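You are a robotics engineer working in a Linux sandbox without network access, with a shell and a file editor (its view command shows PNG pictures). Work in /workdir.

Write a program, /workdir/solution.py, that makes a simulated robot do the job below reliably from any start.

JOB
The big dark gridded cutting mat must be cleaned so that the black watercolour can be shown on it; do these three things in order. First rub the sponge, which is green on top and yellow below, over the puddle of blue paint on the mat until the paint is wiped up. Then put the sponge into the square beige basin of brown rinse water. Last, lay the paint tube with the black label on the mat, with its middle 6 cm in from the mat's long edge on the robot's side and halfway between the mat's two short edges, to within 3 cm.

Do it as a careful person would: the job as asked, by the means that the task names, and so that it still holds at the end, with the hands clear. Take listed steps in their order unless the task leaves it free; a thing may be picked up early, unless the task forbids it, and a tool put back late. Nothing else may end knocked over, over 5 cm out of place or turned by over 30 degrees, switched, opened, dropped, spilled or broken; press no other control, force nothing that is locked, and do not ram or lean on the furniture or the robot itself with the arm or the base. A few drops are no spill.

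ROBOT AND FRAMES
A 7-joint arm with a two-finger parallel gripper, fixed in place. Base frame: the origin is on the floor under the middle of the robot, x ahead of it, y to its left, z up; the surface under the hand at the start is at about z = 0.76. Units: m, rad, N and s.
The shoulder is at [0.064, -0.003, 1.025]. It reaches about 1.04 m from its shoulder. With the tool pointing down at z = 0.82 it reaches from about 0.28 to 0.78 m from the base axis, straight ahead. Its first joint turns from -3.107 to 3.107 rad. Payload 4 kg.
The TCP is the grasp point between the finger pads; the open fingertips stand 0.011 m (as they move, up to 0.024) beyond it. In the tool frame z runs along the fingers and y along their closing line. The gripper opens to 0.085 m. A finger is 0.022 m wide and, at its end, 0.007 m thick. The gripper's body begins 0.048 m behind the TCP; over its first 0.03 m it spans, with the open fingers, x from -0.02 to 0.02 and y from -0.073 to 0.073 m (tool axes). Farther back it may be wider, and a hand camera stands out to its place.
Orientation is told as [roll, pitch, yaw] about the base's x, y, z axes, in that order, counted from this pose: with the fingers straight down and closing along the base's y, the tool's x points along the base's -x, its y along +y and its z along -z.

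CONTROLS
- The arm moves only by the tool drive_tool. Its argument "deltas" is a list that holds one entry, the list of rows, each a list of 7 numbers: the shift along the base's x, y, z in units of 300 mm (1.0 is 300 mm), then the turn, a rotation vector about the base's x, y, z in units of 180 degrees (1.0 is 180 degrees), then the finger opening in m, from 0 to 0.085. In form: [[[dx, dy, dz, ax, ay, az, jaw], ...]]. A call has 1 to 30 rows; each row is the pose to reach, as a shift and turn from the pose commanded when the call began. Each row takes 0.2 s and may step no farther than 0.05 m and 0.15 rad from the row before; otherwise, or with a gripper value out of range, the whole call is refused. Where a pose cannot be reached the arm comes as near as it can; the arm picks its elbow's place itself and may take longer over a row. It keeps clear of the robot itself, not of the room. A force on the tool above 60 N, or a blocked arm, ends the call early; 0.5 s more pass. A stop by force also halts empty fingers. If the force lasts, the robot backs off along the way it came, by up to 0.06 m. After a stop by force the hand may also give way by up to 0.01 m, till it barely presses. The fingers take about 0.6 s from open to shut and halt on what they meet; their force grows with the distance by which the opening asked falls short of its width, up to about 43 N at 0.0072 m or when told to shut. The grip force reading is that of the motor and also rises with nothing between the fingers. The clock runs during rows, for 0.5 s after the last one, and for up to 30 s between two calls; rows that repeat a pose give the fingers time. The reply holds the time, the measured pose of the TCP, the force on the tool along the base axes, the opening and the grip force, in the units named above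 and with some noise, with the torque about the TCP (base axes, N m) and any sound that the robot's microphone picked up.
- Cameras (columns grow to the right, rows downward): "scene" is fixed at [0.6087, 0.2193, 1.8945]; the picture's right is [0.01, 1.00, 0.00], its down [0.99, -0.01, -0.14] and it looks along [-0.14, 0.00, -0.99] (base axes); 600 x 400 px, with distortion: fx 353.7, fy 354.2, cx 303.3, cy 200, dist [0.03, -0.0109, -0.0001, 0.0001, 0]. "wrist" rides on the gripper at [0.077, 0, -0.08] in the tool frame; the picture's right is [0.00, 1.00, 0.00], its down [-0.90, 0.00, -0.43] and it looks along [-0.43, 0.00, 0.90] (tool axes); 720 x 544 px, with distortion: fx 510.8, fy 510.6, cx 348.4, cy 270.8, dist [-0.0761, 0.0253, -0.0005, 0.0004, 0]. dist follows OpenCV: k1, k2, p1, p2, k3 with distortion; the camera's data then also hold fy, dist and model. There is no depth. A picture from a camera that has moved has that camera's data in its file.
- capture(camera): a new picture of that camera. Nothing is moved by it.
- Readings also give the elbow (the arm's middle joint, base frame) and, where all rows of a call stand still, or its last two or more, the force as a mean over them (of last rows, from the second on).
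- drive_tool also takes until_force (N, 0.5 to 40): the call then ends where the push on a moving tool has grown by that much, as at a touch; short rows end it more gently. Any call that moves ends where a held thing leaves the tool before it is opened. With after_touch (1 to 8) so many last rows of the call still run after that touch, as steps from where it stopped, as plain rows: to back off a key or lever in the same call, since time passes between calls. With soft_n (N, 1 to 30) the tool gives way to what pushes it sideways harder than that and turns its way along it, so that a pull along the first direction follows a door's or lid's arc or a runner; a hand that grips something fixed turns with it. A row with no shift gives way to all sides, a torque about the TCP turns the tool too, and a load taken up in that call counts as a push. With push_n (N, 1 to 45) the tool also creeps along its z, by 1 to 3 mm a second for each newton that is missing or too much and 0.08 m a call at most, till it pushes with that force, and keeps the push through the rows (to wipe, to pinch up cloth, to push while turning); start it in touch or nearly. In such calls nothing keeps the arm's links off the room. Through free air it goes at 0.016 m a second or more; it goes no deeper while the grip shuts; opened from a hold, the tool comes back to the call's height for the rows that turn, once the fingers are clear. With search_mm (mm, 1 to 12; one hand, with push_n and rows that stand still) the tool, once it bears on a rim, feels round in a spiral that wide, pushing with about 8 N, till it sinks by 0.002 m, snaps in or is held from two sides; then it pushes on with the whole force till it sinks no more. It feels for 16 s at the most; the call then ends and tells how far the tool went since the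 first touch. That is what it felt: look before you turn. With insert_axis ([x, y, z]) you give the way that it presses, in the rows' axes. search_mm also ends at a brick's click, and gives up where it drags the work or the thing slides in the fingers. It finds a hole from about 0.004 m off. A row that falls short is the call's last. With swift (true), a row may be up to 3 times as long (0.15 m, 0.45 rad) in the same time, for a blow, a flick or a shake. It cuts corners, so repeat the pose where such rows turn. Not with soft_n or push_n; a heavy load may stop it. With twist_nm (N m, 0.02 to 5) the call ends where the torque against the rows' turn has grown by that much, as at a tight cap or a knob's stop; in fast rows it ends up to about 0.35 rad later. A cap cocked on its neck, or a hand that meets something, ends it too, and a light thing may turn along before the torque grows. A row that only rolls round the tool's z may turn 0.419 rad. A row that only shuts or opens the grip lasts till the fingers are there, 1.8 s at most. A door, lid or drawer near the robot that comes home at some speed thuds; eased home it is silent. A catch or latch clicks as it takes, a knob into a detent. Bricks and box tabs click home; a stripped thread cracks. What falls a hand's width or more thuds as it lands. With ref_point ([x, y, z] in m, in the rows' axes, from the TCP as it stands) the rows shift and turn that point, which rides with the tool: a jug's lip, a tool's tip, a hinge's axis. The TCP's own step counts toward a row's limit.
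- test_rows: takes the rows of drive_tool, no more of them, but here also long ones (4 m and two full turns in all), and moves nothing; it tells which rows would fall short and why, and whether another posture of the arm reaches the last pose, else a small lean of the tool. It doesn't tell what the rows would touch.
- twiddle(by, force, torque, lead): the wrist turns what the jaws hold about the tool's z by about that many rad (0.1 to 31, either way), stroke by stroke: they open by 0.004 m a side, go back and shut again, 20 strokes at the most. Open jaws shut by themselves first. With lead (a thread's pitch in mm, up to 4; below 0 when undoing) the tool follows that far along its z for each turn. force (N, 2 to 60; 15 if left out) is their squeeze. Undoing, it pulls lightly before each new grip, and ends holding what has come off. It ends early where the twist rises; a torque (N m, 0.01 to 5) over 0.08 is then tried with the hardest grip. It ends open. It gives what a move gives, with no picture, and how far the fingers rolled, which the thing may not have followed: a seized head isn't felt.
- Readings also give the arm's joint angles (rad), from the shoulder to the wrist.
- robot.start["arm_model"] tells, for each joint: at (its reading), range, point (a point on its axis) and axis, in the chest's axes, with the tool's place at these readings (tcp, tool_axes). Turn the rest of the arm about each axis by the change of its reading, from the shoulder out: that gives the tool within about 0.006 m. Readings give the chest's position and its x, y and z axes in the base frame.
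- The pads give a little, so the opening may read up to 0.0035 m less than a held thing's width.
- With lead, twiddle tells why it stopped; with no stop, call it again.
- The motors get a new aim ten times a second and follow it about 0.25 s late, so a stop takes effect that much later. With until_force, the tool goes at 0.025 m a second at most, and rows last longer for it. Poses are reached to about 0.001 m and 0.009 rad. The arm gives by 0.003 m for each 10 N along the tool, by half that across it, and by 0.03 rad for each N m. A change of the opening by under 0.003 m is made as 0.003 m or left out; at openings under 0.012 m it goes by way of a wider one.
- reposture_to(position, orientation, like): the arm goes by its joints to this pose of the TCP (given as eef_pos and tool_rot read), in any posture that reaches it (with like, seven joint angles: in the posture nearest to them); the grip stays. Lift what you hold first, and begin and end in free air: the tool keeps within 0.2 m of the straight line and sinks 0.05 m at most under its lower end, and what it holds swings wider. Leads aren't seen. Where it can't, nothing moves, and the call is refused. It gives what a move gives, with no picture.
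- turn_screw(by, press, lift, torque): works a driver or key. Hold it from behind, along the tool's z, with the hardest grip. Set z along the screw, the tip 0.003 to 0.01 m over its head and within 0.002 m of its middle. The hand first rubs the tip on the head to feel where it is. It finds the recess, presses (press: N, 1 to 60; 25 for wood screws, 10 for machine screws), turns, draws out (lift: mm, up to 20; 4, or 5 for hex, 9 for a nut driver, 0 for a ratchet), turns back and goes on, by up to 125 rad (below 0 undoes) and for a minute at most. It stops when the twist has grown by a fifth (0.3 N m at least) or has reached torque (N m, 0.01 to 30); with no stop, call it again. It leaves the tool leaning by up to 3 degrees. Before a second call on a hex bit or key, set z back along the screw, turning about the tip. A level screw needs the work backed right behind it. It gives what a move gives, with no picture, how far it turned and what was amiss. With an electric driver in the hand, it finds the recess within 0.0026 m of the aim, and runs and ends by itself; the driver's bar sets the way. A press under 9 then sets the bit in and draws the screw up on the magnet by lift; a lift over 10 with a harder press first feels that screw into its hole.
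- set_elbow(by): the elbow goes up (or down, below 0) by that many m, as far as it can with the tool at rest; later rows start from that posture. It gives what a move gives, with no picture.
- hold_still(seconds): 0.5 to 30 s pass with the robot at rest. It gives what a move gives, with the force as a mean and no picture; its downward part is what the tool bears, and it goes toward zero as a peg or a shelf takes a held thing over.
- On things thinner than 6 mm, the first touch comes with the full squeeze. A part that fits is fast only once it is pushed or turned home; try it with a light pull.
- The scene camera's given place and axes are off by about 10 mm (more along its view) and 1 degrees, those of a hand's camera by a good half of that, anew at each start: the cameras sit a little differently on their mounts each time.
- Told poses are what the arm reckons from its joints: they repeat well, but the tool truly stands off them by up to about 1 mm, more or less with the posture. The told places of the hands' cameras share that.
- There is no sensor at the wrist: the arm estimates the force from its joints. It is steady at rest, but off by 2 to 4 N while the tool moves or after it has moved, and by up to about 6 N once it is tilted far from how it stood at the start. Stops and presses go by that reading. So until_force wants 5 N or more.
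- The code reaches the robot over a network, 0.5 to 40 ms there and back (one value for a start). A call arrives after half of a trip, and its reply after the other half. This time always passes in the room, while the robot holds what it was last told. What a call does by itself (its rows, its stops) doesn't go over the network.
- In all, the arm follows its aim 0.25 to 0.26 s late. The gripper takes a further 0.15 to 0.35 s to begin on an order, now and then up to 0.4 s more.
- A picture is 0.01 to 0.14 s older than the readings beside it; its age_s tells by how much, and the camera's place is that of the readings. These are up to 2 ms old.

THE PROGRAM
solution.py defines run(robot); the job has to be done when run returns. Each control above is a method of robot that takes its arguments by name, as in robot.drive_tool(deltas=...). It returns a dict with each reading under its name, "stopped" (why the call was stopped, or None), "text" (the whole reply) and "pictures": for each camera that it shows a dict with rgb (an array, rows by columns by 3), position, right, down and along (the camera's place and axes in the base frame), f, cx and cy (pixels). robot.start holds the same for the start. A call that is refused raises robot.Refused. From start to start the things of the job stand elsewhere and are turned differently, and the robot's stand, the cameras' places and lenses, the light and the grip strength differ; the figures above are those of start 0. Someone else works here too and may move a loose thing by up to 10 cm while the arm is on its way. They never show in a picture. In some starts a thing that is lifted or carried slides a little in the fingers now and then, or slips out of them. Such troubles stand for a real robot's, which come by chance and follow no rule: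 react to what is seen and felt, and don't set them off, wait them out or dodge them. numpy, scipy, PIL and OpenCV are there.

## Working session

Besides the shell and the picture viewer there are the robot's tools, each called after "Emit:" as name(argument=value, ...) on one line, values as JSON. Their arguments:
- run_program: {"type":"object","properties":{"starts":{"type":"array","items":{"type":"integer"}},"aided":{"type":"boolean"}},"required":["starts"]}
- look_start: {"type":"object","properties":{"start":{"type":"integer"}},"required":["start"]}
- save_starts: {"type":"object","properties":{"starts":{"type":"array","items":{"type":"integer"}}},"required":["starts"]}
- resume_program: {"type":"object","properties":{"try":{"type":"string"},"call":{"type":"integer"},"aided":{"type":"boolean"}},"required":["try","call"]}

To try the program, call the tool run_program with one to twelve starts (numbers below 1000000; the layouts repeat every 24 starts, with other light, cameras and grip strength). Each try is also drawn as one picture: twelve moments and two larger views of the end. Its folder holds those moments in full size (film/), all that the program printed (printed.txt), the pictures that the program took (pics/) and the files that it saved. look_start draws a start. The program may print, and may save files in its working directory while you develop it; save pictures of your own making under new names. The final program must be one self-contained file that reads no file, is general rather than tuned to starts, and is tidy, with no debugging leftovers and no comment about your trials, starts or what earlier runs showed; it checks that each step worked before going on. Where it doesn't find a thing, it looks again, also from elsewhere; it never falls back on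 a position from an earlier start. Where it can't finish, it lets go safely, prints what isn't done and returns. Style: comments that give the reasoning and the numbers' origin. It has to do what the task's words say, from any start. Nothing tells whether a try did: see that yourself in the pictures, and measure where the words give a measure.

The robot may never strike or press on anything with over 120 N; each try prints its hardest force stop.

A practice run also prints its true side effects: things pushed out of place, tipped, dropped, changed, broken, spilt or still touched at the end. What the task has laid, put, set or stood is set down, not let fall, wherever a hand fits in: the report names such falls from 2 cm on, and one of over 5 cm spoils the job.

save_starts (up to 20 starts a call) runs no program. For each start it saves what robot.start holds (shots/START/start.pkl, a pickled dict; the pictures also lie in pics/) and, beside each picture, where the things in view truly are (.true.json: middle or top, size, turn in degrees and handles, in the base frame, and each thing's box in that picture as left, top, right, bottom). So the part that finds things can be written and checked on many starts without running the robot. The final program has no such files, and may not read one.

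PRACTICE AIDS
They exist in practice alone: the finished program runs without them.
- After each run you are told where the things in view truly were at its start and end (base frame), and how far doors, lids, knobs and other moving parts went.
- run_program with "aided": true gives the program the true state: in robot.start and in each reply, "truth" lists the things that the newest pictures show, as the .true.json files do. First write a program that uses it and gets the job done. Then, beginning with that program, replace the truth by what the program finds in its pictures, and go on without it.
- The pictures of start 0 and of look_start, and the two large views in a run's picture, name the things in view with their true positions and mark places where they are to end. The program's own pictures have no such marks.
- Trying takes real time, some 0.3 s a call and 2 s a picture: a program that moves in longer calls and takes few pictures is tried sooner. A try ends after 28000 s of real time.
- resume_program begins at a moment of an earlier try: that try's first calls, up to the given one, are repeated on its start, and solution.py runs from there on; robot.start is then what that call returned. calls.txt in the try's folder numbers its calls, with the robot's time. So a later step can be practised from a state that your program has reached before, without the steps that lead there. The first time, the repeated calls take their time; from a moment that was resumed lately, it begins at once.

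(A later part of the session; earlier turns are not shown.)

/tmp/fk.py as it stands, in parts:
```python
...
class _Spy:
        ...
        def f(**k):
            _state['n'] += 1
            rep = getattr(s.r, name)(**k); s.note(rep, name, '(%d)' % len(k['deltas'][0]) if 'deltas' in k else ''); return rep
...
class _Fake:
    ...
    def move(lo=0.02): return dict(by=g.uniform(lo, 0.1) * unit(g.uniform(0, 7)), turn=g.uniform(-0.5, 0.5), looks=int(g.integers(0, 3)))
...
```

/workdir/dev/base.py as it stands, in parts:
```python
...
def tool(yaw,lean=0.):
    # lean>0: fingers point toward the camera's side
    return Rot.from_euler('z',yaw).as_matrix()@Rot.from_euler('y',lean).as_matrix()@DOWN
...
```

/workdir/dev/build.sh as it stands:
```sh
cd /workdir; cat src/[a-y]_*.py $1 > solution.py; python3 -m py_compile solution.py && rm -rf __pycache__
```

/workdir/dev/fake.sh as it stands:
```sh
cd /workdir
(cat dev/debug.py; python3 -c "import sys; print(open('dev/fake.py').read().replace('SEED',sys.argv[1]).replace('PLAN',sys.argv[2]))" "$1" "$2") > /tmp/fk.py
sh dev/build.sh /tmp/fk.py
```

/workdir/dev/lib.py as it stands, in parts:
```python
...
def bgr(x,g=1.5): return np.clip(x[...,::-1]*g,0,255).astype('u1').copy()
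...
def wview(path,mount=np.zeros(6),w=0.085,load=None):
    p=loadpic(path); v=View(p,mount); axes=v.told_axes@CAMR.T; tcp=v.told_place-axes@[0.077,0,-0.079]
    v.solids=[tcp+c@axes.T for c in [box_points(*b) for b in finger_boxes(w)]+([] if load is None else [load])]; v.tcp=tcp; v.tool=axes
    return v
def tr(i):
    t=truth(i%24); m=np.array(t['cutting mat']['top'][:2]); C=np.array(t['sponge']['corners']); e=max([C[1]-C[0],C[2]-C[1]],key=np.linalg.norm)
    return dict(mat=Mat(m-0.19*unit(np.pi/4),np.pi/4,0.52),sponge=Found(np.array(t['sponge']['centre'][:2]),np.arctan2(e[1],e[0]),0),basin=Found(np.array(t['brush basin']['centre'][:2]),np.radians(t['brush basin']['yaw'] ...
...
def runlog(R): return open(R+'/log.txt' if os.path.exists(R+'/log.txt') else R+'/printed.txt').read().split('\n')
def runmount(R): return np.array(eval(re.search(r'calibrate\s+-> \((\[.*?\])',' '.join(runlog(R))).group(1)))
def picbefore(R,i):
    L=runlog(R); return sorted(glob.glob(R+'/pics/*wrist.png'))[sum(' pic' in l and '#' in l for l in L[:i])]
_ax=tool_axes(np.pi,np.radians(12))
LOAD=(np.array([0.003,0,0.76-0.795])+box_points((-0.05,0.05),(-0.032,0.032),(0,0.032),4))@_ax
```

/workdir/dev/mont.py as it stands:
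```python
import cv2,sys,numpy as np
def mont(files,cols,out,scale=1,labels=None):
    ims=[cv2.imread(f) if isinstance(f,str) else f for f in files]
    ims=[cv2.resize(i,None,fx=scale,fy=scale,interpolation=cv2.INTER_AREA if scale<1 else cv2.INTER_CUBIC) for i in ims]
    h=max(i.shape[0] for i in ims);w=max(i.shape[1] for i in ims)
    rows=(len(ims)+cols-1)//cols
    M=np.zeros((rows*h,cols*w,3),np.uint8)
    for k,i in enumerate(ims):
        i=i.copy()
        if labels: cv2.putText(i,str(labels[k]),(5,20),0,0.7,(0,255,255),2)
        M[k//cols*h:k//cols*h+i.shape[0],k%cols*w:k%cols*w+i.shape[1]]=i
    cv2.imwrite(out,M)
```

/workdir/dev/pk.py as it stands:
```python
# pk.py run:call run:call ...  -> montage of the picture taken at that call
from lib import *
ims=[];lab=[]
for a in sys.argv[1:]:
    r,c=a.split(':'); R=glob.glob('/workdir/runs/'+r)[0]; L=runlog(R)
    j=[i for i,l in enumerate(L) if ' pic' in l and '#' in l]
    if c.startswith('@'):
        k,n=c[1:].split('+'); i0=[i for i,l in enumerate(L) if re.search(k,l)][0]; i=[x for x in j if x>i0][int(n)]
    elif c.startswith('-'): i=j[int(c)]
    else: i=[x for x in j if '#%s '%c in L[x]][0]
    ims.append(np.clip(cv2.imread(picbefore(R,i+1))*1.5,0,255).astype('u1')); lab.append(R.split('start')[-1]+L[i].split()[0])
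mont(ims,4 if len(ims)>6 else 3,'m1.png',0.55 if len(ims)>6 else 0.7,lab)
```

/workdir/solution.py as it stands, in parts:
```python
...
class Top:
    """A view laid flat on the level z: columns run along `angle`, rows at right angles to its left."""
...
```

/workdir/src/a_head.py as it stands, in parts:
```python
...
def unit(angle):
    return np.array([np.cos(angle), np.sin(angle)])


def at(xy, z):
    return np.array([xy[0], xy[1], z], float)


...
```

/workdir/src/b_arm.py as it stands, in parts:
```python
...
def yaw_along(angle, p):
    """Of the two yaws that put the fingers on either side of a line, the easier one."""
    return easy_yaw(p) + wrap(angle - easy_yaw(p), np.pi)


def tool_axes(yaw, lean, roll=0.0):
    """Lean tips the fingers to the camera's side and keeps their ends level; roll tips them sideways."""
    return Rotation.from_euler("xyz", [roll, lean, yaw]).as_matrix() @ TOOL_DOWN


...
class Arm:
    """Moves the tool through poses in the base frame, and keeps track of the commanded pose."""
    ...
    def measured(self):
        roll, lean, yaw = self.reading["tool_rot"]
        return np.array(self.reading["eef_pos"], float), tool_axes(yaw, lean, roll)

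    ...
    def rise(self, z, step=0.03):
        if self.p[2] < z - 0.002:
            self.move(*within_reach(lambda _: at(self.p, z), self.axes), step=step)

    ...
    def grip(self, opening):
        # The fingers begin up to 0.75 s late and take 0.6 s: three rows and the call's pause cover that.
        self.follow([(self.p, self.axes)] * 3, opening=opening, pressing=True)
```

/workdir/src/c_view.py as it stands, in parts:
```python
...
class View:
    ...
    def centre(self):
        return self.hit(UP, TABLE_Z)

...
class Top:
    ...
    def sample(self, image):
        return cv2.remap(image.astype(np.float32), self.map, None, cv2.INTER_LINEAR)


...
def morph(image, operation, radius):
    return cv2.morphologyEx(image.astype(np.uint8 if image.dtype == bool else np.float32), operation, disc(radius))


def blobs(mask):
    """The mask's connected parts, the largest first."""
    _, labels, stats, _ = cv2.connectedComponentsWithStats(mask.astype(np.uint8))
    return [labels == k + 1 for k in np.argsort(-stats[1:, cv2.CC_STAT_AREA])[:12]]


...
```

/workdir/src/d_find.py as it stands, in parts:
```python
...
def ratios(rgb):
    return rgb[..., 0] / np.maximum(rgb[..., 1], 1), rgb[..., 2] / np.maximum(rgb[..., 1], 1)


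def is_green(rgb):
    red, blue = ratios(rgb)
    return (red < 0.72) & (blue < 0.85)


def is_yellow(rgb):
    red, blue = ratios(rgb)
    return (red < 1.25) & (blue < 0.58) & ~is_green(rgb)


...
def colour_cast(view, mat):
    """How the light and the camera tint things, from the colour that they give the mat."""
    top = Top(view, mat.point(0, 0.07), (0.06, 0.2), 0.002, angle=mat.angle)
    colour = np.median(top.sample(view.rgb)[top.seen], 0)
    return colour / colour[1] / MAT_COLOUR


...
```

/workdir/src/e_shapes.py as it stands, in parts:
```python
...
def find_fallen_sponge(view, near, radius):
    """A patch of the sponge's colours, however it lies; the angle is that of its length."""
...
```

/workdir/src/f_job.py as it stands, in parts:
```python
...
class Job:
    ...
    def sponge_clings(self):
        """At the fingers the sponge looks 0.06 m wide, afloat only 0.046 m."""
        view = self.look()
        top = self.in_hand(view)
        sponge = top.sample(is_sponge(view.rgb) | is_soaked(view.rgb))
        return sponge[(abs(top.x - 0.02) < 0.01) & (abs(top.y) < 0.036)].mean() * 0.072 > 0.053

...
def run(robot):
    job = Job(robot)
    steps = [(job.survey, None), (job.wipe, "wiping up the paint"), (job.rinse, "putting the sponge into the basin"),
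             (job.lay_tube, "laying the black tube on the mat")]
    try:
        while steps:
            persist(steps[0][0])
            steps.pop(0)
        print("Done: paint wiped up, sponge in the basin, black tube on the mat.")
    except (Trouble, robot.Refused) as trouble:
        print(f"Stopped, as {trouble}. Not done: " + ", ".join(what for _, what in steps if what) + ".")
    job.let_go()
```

View /workdir/dev/m1.png

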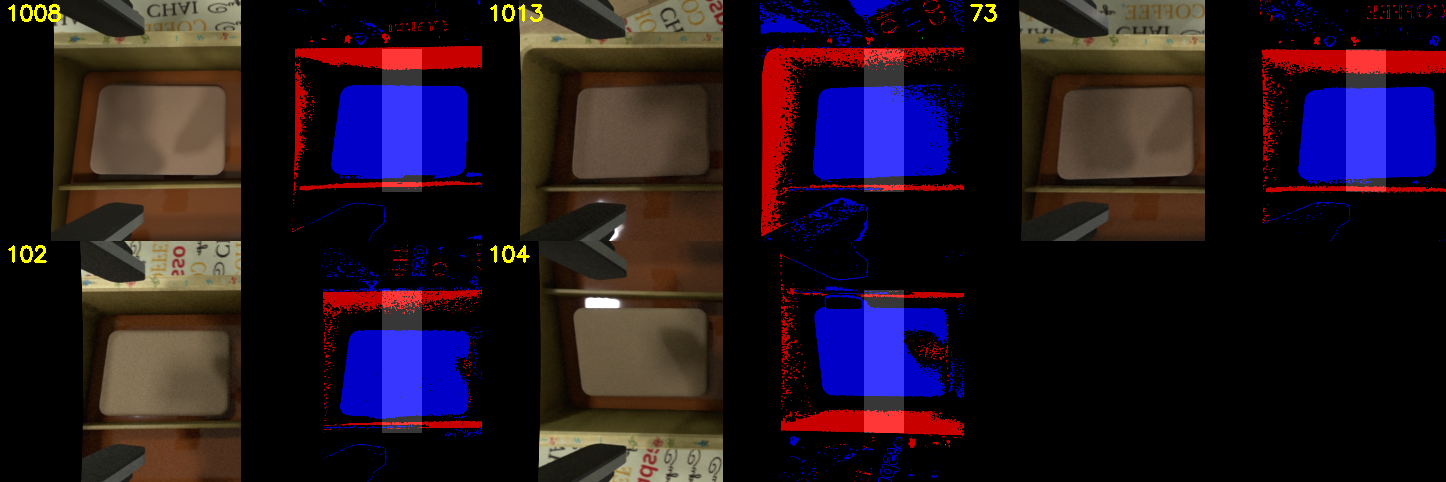

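```bash
cd /workdir && sed -i 's/sponge = top.sample(is_sponge(view.rgb) | is_soaked(view.rgb))/sponge = top.sample(is_green(view.rgb) | is_soaked(view.rgb))/' src/f_job.py && cd dev && cat > t_fall.py <<'E'
from lib import *
from multiprocessing import Pool
cv2.setNumThreads(1)
def one(R):
    s=int(R.split('start')[-1]); out=[]
    P=sorted(glob.glob(R+'/pics/*wrist.png')); m=runmount(R); c=colour_cast(wview(P[1],m),tr(s)['mat'])
    for k in list(range(1,10)) if s!=105 else range(-11,0):
        v=wview(P[k],m); v.rgb/=c; top=Top(v,tr(s)['basin'].xy,0.12,0.001,0.822); red,blue=ratios(v.rgb); r=[]
        for th in (0.58,0.55,0.53):
            cc=morph((top.sample((red<1.25)&(blue<th)&~is_green(v.rgb))>0.5)&top.seen,cv2.MORPH_OPEN,10); r.append(int(max([b.sum() for b in blobs(cc)]+[0])))
        if r[0]: out.append((k,r))
    return s,out
with Pool(2) as p:
    print([o for o in p.imap(one,sorted(glob.glob('/workdir/runs/026*'))+sorted(glob.glob('/workdir/runs/033*'))) if o[1]])
for r in ('033_start103','033_start104','033_start102','033_start100','032_start74','027_start74','027_start79'):
    R='/workdir/runs/'+r; L=runlog(R); i=[i for i,l in enumerate(L) if 'sponge_in_basin' in l][0]; m=runmount(R); v=wview(picbefore(R,i),m); s=int(r.split('start')[1])
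    v.rgb/=colour_cast(wview(sorted(glob.glob(R+'/pics/*wrist.png'))[1],m),tr(s)['mat']); f=find_fallen_sponge(v,v.centre(),0.25)
    top=Top(v,f.xy,0.05,0.001,0.822); im=top.sample(v.rgb); k=morph(is_yellow(im),cv2.MORPH_OPEN,6)>0
    if k.any(): print(r,np.round(np.percentile(ratios(im[k]),[5,50,95],axis=1).T,2).tolist())
E
python3 t_fall.py
```

```text
[(500024, [(1, [606, 603, 544])]), (104, [(1, [712, 676, 0])])]
033_start103 [[1.08, 1.11, 1.14], [0.43, 0.47, 0.5]]
033_start104 [[1.08, 1.09, 1.12], [0.43, 0.49, 0.51]]
033_start102 [[1.07, 1.1, 1.12], [0.43, 0.46, 0.5]]
033_start100 [[1.01, 1.09, 1.11], [0.41, 0.48, 0.5]]
032_start74 [[1.08, 1.1, 1.15], [0.37, 0.49, 0.51]]
027_start74 [[1.04, 1.09, 1.11], [0.45, 0.49, 0.52]]
027_start79 [[1.03, 1.11, 1.13], [0.43, 0.46, 0.55]]
```

```bash
cd /workdir && sed -i 's/(blue < 0.58) & ~is_green/(blue < 0.56) \& ~is_green/' src/d_find.py && sh dev/fake.sh 2 "_plan.update({'drop': dict(by=g.uniform(0.0, 0.11) * unit(g.uniform(0, 7)), turn=g.uniform(-0.6, 0.6))})
    if abs(_plan['drop']['by'][1] + 0.0856) > 0.001: _plan['drop'] = dict(by=None, turn=g.uniform(-0.15, 0.15), side=g.choice([-1, 1]) * g.uniform(0.08, 0.095))" && sed -i 's/(job.lay_tube, "laying the black tube on the mat")\]/]/; s/^    if d:$/    if d:\n        if d["by"] is None: d["by"] = abs(d["side"]) * max((unit(self.basin.angle), -unit(self.basin.angle)), key=lambda u: u @ unit(np.pi \/ 4))/' solution.py && python3 -m py_compile solution.py
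```

```text
(no output)
```

Emit:
run_program(starts=[103,106,107,108,109], aided=true)

```text
start 103: the program ran to its end; ended at 377 s after 222 calls; force stops 0; side effects: none; picture: runs/034_start103/film.png
truly, at the start (base frame, m): sponge middle [0.249, 0.303, 0.776]; brush basin middle [0.61, 0.083, 0.8], turned -93.0 degrees; black paint tube middle [0.316, 0.429, 0.764], turned -45.0 degrees; cutting mat top [0.601, 0.531, 0.762], turned -45.0 degrees; white paint tube middle [0.249, 0.507, 0.764], turned -25.0 degrees; tube cap middle [0.341, 0.455, 0.768], turned -45.0 degrees; tube cap middle [0.264, 0.54, 0.768], turned -25.0 degrees
truly, at the end (base frame, m): sponge middle [0.573, -0.077, 0.776]; brush basin middle [0.61, 0.083, 0.8], turned -93.0 degrees; black paint tube middle [0.316, 0.429, 0.764], turned -45.0 degrees; cutting mat top [0.601, 0.531, 0.762], turned -45.0 degrees; empty half pan middle [0.87, 0.113, 0.767], turned -63.0 degrees; watercolour set lid middle [0.82, 0.219, 0.779], turned to -0.0 degrees (shut 0.0, open 184.0); pocket watercolour set middle [0.82, 0.22, 0.768], turned -41.0 degrees; empty half pan middle [0.905, 0.149, 0.767], turned -33.0 degrees
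truly, parts that move: watercolour set lid turns from 0 (shut) to 184 (open) degrees: -0 at the start, -0 to -0 on the way, -0 at the end
FAKE drop ([-0.027, -0.0856], -0.0261)
FAKE drop now
retry: rinse the sponge does not stay in the fingers
retry: rinse the sponge does not sit well in the fingers
retry: rinse the sponge does not sit well in the fingers
retry: rinse the sponge does not sit well in the fingers
retry: rinse the sponge does not sit well in the fingers
retry: rinse the sponge does not sit well in the fingers
retry: rinse the sponge does not sit well in the fingers
retry: rinse the sponge does not sit well in the fingers
retry: rinse the sponge does not sit well in the fingers
retry: rinse the sponge does not sit well in the fingers
Stopped, as the sponge does not sit well in the fingers. Not done: putting the sponge into the basin.

start 106: the program ran to its end; ended at 117 s after 65 calls; force stops 0; side effects: none; picture: runs/034_start106/film.png
truly, at the start (base frame, m): sponge middle [0.245, 0.283, 0.776]; brush basin middle [0.651, -0.015, 0.8], turned 123.0 degrees; black paint tube middle [0.316, 0.429, 0.764], turned -45.0 degrees; cutting mat top [0.601, 0.531, 0.762], turned -45.0 degrees
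truly, at the end (base frame, m): sponge middle [0.66, -0.035, 0.79]; brush basin middle [0.651, -0.015, 0.8], turned 123.0 degrees; black paint tube middle [0.316, 0.429, 0.764], turned -45.0 degrees; cutting mat top [0.601, 0.531, 0.762], turned -45.0 degrees; empty half pan middle [0.87, 0.113, 0.767], turned -63.0 degrees; watercolour set lid middle [0.82, 0.219, 0.779], turned to -0.0 degrees (shut 0.0, open 184.0); pocket watercolour set middle [0.82, 0.22, 0.768], turned -41.0 degrees; empty half pan middle [0.905, 0.149, 0.767], turned -33.0 degrees; blue paint tube middle [0.97, 0.027, 0.764], turned -51.0 degrees; red paint tube middle [0.999, -0.018, 0.764], turned -42.0 degrees
truly, parts that move: watercolour set lid turns from 0 (shut) to 184 (open) degrees: -0 at the start, -0 to -0 on the way, -0 at the end
FAKE drop (None, -0.0485, 0.0825)
FAKE drop now
retry: rinse the sponge does not stay in the fingers
Done: paint wiped up, sponge in the basin, black tube on the mat.

start 107: the program ran to its end; ended at 124 s after 65 calls; force stops 0; side effects: none; picture: runs/034_start107/film.png
truly, at the start (base frame, m): sponge middle [0.216, 0.317, 0.776]; brush basin middle [0.531, 0.144, 0.8], turned 176.0 degrees; black paint tube middle [0.281, 0.465, 0.764], turned -45.0 degrees; cutting mat top [0.565, 0.566, 0.762], turned -45.0 degrees
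truly, at the end (base frame, m): sponge middle [0.552, 0.132, 0.79]; brush basin middle [0.531, 0.144, 0.8], turned 176.0 degrees; black paint tube middle [0.281, 0.465, 0.764], turned -45.0 degrees; cutting mat top [0.565, 0.566, 0.762], turned -45.0 degrees; watercolour set lid middle [0.784, 0.255, 0.779], turned to -0.0 degrees (shut 0.0, open 184.0); pocket watercolour set middle [0.785, 0.255, 0.768], turned -41.0 degrees; empty half pan middle [0.834, 0.149, 0.767], turned -63.0 degrees
truly, parts that move: watercolour set lid turns from 0 (shut) to 184 (open) degrees: -0 at the start, -0 to -0 on the way, -0 at the end
FAKE drop (None, 0.0165, -0.0902)
FAKE drop now
retry: rinse the sponge does not stay in the fingers
Done: paint wiped up, sponge in the basin, black tube on the mat.

start 108: the program ran to its end; ended at 270 s after 160 calls; force stops 0; side effects: none; picture: runs/034_start108/film.png
truly, at the start (base frame, m): sponge middle [0.425, 0.279, 0.776]; brush basin middle [0.602, 0.079, 0.8], turned 95.0 degrees; black paint tube middle [0.316, 0.5, 0.764], turned -45.0 degrees; cutting mat top [0.601, 0.601, 0.762], turned -45.0 degrees; tube cap middle [0.341, 0.525, 0.768], turned -45.0 degrees; white paint tube middle [0.249, 0.578, 0.764], turned -25.0 degrees
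truly, at the end (base frame, m): sponge middle [0.593, 0.196, 0.792]; brush basin middle [0.602, 0.078, 0.8], turned 95.0 degrees; black paint tube middle [0.316, 0.5, 0.764], turned -45.0 degrees; cutting mat top [0.601, 0.601, 0.762], turned -45.0 degrees; empty half pan middle [0.87, 0.184, 0.767], turned -63.0 degrees; watercolour set lid middle [0.82, 0.29, 0.779], turned to -0.0 degrees (shut 0.0, open 184.0); pocket watercolour set middle [0.82, 0.29, 0.768], turned -41.0 degrees; empty half pan middle [0.905, 0.22, 0.767], turned -33.0 degrees; blue paint tube middle [0.97, 0.098, 0.764], turned -51.0 degrees
truly, parts that move: watercolour set lid turns from 0 (shut) to 184 (open) degrees: -0 at the start, -0 to -0 on the way, -0 at the end
FAKE drop (None, -0.0416, 0.0870)
FAKE drop now
retry: rinse the sponge does not stay in the fingers
retry: pick the fingers do not get down beside the sponge
retry: pick the fingers do not get down beside the sponge
retry: pick the fingers do not get down beside the sponge
retry: pick the fingers do not get down beside the sponge
retry: pick the fingers do not get down beside the sponge
retry: pick the fingers do not get down beside the sponge
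retry: pick the fingers do not get down beside the sponge
retry: pick the fingers do not get down beside the sponge
retry: pick the fingers do not get down beside the sponge
Stopped, as the fingers do not get down beside the sponge. Not done: putting the sponge into the basin.

start 109: the program ran to its end; ended at 120 s after 65 calls; force stops 0; side effects: none; picture: runs/034_start109/film.png
truly, at the start (base frame, m): sponge middle [0.194, 0.395, 0.776]; brush basin middle [0.584, 0.181, 0.8], turned 142.0 degrees; black paint tube middle [0.316, 0.5, 0.764], turned -45.0 degrees; cutting mat top [0.601, 0.601, 0.762], turned -45.0 degrees
truly, at the end (base frame, m): sponge middle [0.6, 0.165, 0.79]; brush basin middle [0.584, 0.181, 0.8], turned 142.0 degrees; black paint tube middle [0.316, 0.5, 0.764], turned -45.0 degrees; cutting mat top [0.601, 0.601, 0.762], turned -45.0 degrees; watercolour set lid middle [0.82, 0.29, 0.779], turned to -0.0 degrees (shut 0.0, open 184.0); pocket watercolour set middle [0.82, 0.29, 0.768], turned -41.0 degrees; empty half pan middle [0.87, 0.184, 0.767], turned -63.0 degrees; empty half pan middle [0.905, 0.22, 0.767], turned -33.0 degrees
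truly, parts that move: watercolour set lid turns from 0 (shut) to 184 (open) degrees: -0 at the start, -0 to -0 on the way, -0 at the end
FAKE drop (None, 0.0613, 0.0911)
FAKE drop now
retry: rinse the sponge does not stay in the fingers
Done: paint wiped up, sponge in the basin, black tube on the mat.
```

```bash
cd /workdir/dev && sed -n '/drop now/,$p' ../runs/034_start103/log.txt | cut -c1-170 | sed -n 10,48p; echo; sed -n '/drop now/,$p' ../runs/034_start108/log.txt | cut -c1-170 | sed -n 12,40p;  python3 pk.py "034_start103:@drop now+"{1,3,4} "034_start108:@drop now+"{1,2,3}
```

```text
    find_basin [0.6095, 0.0845] 0.0500 -> F(0.6095 0.0845 87 s0.92)  [0.6s]
    find_divider F(0.6095 0.0845 87 s0.92) -> -1.6232  [0.0s]
  measure_basin  -> V  [0.6s]
  sponge_in_basin F(0.6095 0.0845 -93 s0.92) -> False  [0.0s]
  sponge_is_in  -> False  [0.6s]
  > right_sponge 
    #44 drive(9) t95 [0.546, -0.0098, 0.957] F[0.9, -2.4, -0.4] w0.0851/0.1
    #45 pic
    find_fallen_sponge [0.5801, -0.0009] 0.0500 -> None  [0.0s]
    find_fallen_sponge [0.5801, -0.0009] 0.1300 -> F(0.5697 -0.0658 155 s1.00)  [0.1s]
    #46 drive(5) t97 [0.5378, -0.0507, 0.9572] F[2.2, -2.1, 0.6] w0.0851/0.1
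    #47 pic
    find_fallen_sponge [0.5697, -0.0658] 0.0500 -> F(0.5674 -0.0757 156 s1.00)  [0.0s]
    find_sponge [0.5674, -0.0757] 0.0300 -> F(0.5667 -0.0764 154 s0.82)  [0.6s]
  > pick sponge 
    #48 drive(1) t98 [0.5348, -0.0602, 0.9267] F[2.4, -1.9, -0.7] w0.0851/0.1
    #49 pic
    find_sponge [0.5674, -0.0757] 0.0500 -> F(0.5674 -0.0764 154 s0.83)  [0.8s]
    grasp_pose sponge F(0.5674 -0.0764 154 s0.83) -> ([0.564, -0.0765, 0.795], rly[-6, 12, 154])  [0.0s]
    #50 drive(5) t101 [0.564, -0.0761, 0.8544] F[-0.3, -0.5, 0.1] w0.0851/0.1
    #51 pic
    find_sponge [0.5674, -0.0764] 0.0150 -> F(0.5687 -0.0771 154 s0.87)  [0.6s]
    #52 drive(12) t105 [0.5641, -0.0762, 0.7946] F[2.1, -0.1, -1.2] w0.0799/0.0
    #53 drive(3) t107 [0.5643, -0.0765, 0.7971] F[1.5, -0.5, 0.9] w0.0488/5.5
    #54 drive(5) t108 [0.5637, -0.0761, 0.8349] F[0.4, -0.4, -0.2] w0.0472/4.4 {sponge [0.569, -0.076, 0.81] 0.828 rel[-1, 0, 25]}
  #55 pic
  seat foot [-1, 4, 35]
  #56 drive(7) t111 [0.5879, 0.0856, 0.9199] F[1.2, -1.0, 0.1] w0.0472/4.8 {sponge [0.592, 0.088, 0.895] 0.913 rel[-1, 0, 25]}
  #57 pic
  > set_down [0.564, -0.0765, 0.795] rly[-6, 12, 154]
    #58 drive(7) t113 [0.5646, -0.0768, 0.8299] F[2.3, -3.6, -1.2] w0.0472/4.0 {sponge [0.569, -0.076, 0.805] 0.823 rel[-2, 0, 25]}
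    #59 drive(8) t115 [0.5644, -0.0758, 0.7967] F[0.3, 0.4, 3.7] w0.0479/5.2 {sponge [0.569, -0.076, 0.776] 0.792 rel[0, 0, 21]}
    #60 drive(3) t117 [0.5647, -0.0754, 0.7976] F[1.3, -0.6, 0.6] w0.0809/0.1
    #61 drive(4) t118 [0.5636, -0.0761, 0.8548] F[-1.9, -0.4, -1.4] w0.0809/0.1
  RETRY the sponge does not sit well in the fingers
> rinse 
  #62 drive(2) t120 [0.5639, -0.0764, 0.91] F[0.9, -1.9, -1.6] w0.0809/0.1
  #63 drive(3) t121 [0.564, -0.0764, 0.91] F[0.8, -1.8, -1.5] w0.0851/0.1
  > measure_basin 

  measure_basin  -> V  [0.7s]
  sponge_in_basin F(0.6018 0.0792 95 s0.91) -> False  [0.0s]
  sponge_is_in  -> False  [0.7s]
  > right_sponge 
    #44 drive(18) t93 [0.5673, 0.1915, 0.9567] F[2.3, 0.1, -0.7] w0.0853/0.1
    #45 pic
    find_fallen_sponge [0.5915, 0.1657] 0.0500 -> F(0.5933 0.1947 167 s1.00)  [0.0s]
    #46 drive(5) t95 [0.5589, 0.2034, 0.9567] F[1.5, -2.7, 0.3] w0.0853/0.0
    #47 pic
    find_fallen_sponge [0.5933, 0.1947] 0.0500 -> F(0.5934 0.1961 166 s1.00)  [0.0s]
    find_sponge [0.5934, 0.1961] 0.0300 -> None  [0.7s]
    > pick sponge 
      #48 drive(1) t96 [0.5593, 0.2039, 0.9259] F[0.8, -1.1, 1.4] w0.0853/0.0
      #49 pic
      find_sponge [0.5934, 0.1961] 0.0500 [0.092, 0.032, 0.062] () -> F(0.5927 0.1968 166 s0.95)  [0.4s]
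      grasp_pose sponge F(0.5927 0.1968 166 s0.95) -> ([0.5904, 0.2006, 0.822], rly[12, 12, 167])  [0.0s]
      #50 drive(5) t98 [0.5908, 0.2, 0.8825] F[0.3, 1.3, 0.1] w0.0853/0.0
      #51 pic
      find_sponge [0.5927, 0.1968] 0.0150 [0.092, 0.032, 0.062] () -> F(0.5946 0.1961 166 s0.93)  [0.3s]
      #52 drive(13) t101 [0.5905, 0.201, 0.8426] F[0.0, 1.7, 1.6] w0.0605/0.1 STOP stopped in row 11: the force on the tool changed by as much as was asked; the commanded
      #53 drive(3) t102 [0.5901, 0.2, 0.9108] F[0.9, -0.3, 0.5] w0.0605/0.1
      #54 drive(3) t104 [0.5902, 0.2001, 0.9097] F[1.0, -0.4, 0.4] w0.0853/0.1
      > measure_basin 
        #55 drive(17) t108 [0.6034, 0.0425, 1.0152] F[1.3, 0.3, 0.6] w0.0853/0.1
        #56 pic
        find_basin [0.6018, 0.0792] 0.0500 -> F(0.6018 0.0792 94 s0.92)  [0.9s]
        find_divider F(0.6018 0.0792 94 s0.92) -> 1.6493  [0.0s]
      measure_basin  -> V  [1.0s]
      RETRY the fingers do not get down beside the sponge
```

View /workdir/dev/m1.png

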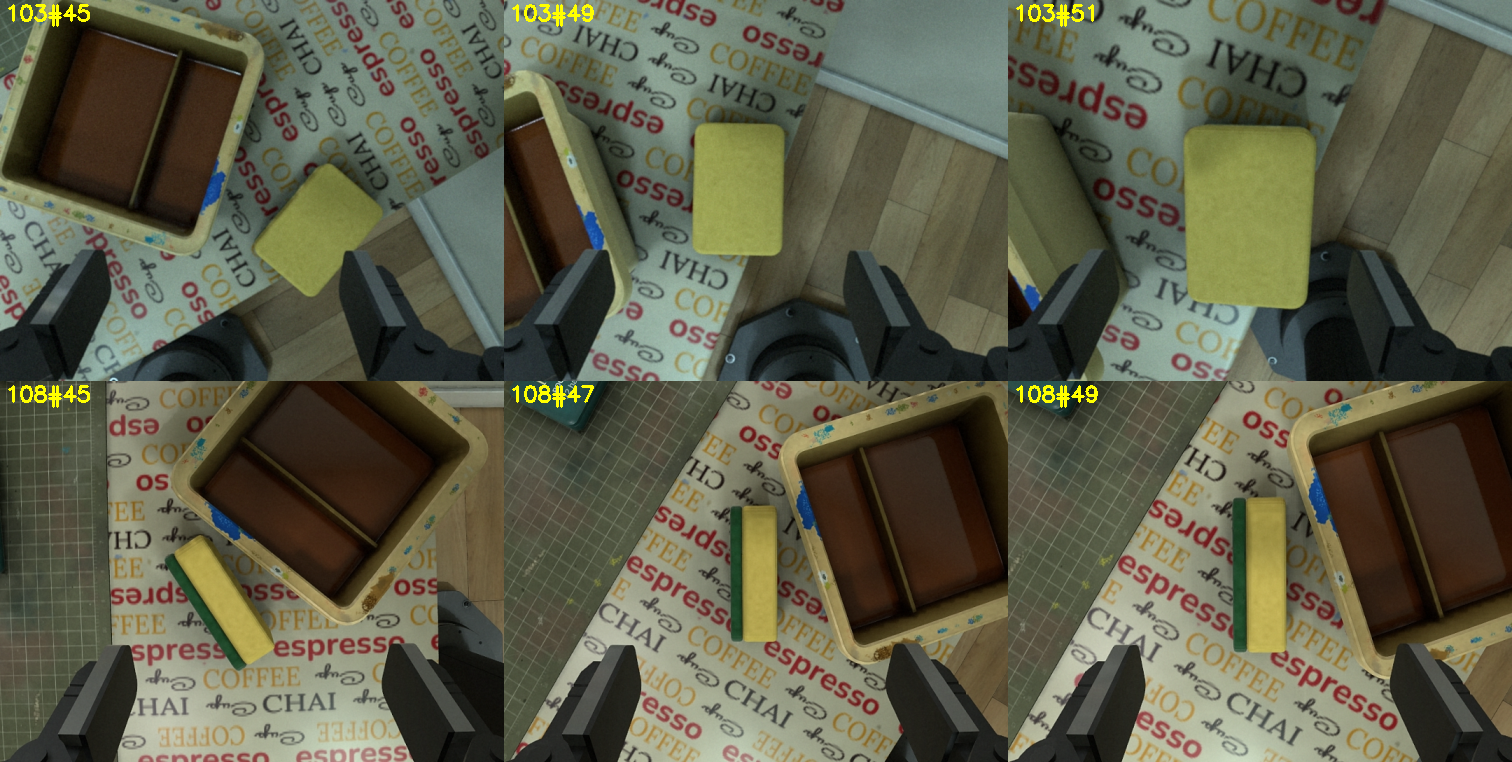

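```bash
cd /workdir && cat > /tmp/exp.py <<'P'

def run(robot):
    arm=Arm(robot)
    def T(): return {t['name']:t for t in arm.reading['truth']}
    def show(tag):
        t=T(); print(tag, arm.reading['eef_pos'], arm.reading['ft_force'], t['sponge']['centre'], t['brush basin']['centre'], arm.reading['stopped'] or '')
    arm.reading=robot.hold_still(seconds=0.5); arm.p,arm.axes=arm.measured()
    def drag(xy,heading,z,length):
        axes=tool_axes(yaw_along(heading,xy),0.0)
        arm.grip(0.0); arm.move(at(xy,z+0.024+0.04),axes)
        arm.move(at(xy,z+0.024),step=0.005,until_force=8); show('down')
        arm.move(at(xy+length*unit(heading),z+0.024),step=0.005,until_force=8); show('drag')
        arm.rise(0.93); show('up'); robot.capture(camera='wrist')
    drag(np.array(T()['sponge']['centre'][:2]),np.radians(76),0.822-0.005,0.04)
    for d in (0.004,0.008):
        drag(np.array(T()['sponge']['centre'][:2]),np.radians(135),0.792-d,0.05)
P
sh dev/build.sh /tmp/exp.py; cd dev; python3 - <<'E'
from lib import *
ims=[]
for r,pat in (('034_start103','#57 pic'),('034_start103','#55 pic'),('033_start104','#63 pic|#6[0-2] pic'),('034_start106','#59 pic|#5[78] pic')):
    R='/workdir/runs/'+r; L=runlog(R); i=[i for i,l in enumerate(L) if re.search(pat,l)][0]; m=runmount(R); s=int(r.split('start')[1])
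    v=wview(picbefore(R,i+1),m); v.rgb/=colour_cast(wview(sorted(glob.glob(R+'/pics/*wrist.png'))[1],m),tr(s)['mat'])
    ax0=tool_axes(np.pi,np.radians(12)); p0=np.array([0,0,0.795])
    v.place,v.axes=p0+ax0@v.tool.T@(v.place-v.tcp),ax0@v.tool.T@v.axes; top=Top(v,p0[:2],0.09,0.0005,p0[2]-0.007,0)
    ims+=[bgr(top.sample(v.rgb)),np.dstack([top.sample(f(v.rgb))*200 for f in (is_soaked,is_green,is_yellow)]).astype('u1')]
mont(ims,4,'m1.png',1.0,['']*8)
E
```

```text
(no output)
```

View /workdir/dev/m1.png

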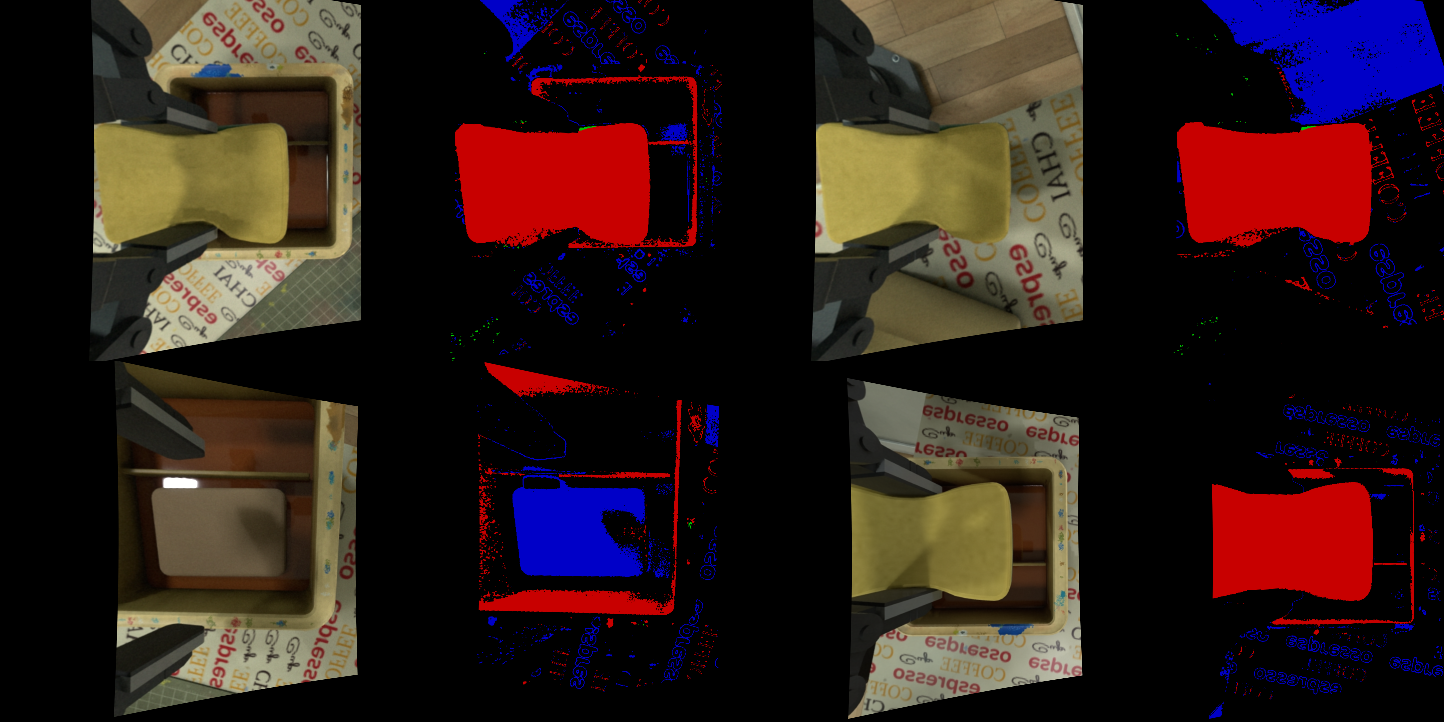

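Emit:
resume_program(try="034_start108", call=49, aided=true)

```text
start 108: the program ran to its end; ended at 128 s after 19 calls; force stops 0; side effects: none; picture: runs/035_start108/film.png
truly, at the start (base frame, m): sponge middle [0.425, 0.279, 0.776]; brush basin middle [0.602, 0.079, 0.8], turned 95.0 degrees; black paint tube middle [0.316, 0.5, 0.764], turned -45.0 degrees; cutting mat top [0.601, 0.601, 0.762], turned -45.0 degrees; tube cap middle [0.341, 0.525, 0.768], turned -45.0 degrees; white paint tube middle [0.249, 0.578, 0.764], turned -25.0 degrees
truly, at the end (base frame, m): sponge middle [0.536, 0.305, 0.776]; brush basin middle [0.602, 0.079, 0.8], turned 95.0 degrees; black paint tube middle [0.316, 0.5, 0.764], turned -45.0 degrees; cutting mat top [0.601, 0.601, 0.762], turned -45.0 degrees; watercolour set lid middle [0.82, 0.29, 0.779], turned to -0.0 degrees (shut 0.0, open 184.0); pocket watercolour set middle [0.82, 0.29, 0.768], turned -41.0 degrees; empty half pan middle [0.87, 0.184, 0.767], turned -63.0 degrees; empty half pan middle [0.905, 0.22, 0.767], turned -33.0 degrees; white paint tube middle [0.249, 0.578, 0.764], turned -25.0 degrees
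truly, parts that move: watercolour set lid turns from 0 (shut) to 184 (open) degrees: -0 at the start, -0 to -0 on the way, -0 at the end
down [0.5929, 0.1961, 0.8425] [0.4, 0.0, 4.5] [0.592, 0.195, 0.791] [0.602, 0.079, 0.8] 
drag [0.6025, 0.2357, 0.8417] [0.3, 0.6, 2.6] [0.597, 0.216, 0.792] [0.602, 0.079, 0.8] 
up [0.6027, 0.2352, 0.9307] [-0.3, -0.2, -0.3] [0.604, 0.242, 0.776] [0.602, 0.079, 0.8] 
down [0.6042, 0.2426, 0.8136] [-0.6, 0.5, 4.4] [0.604, 0.242, 0.776] [0.602, 0.079, 0.8] 
drag [0.5688, 0.2774, 0.813] [2.1, -1.8, 2.8] [0.571, 0.274, 0.776] [0.602, 0.079, 0.8] 
up [0.5685, 0.2778, 0.9301] [0.4, 0.8, -0.5] [0.569, 0.275, 0.776] [0.602, 0.079, 0.8] 
down [0.5698, 0.2757, 0.8105] [0.3, 0.3, 5.0] [0.569, 0.275, 0.776] [0.602, 0.079, 0.8] 
drag [0.5365, 0.3083, 0.8105] [3.6, -3.4, 4.2] [0.54, 0.303, 0.777] [0.602, 0.079, 0.8] 
up [0.5334, 0.3105, 0.9277] [1.8, -0.2, 0.0] [0.536, 0.305, 0.776] [0.602, 0.079, 0.8]
```

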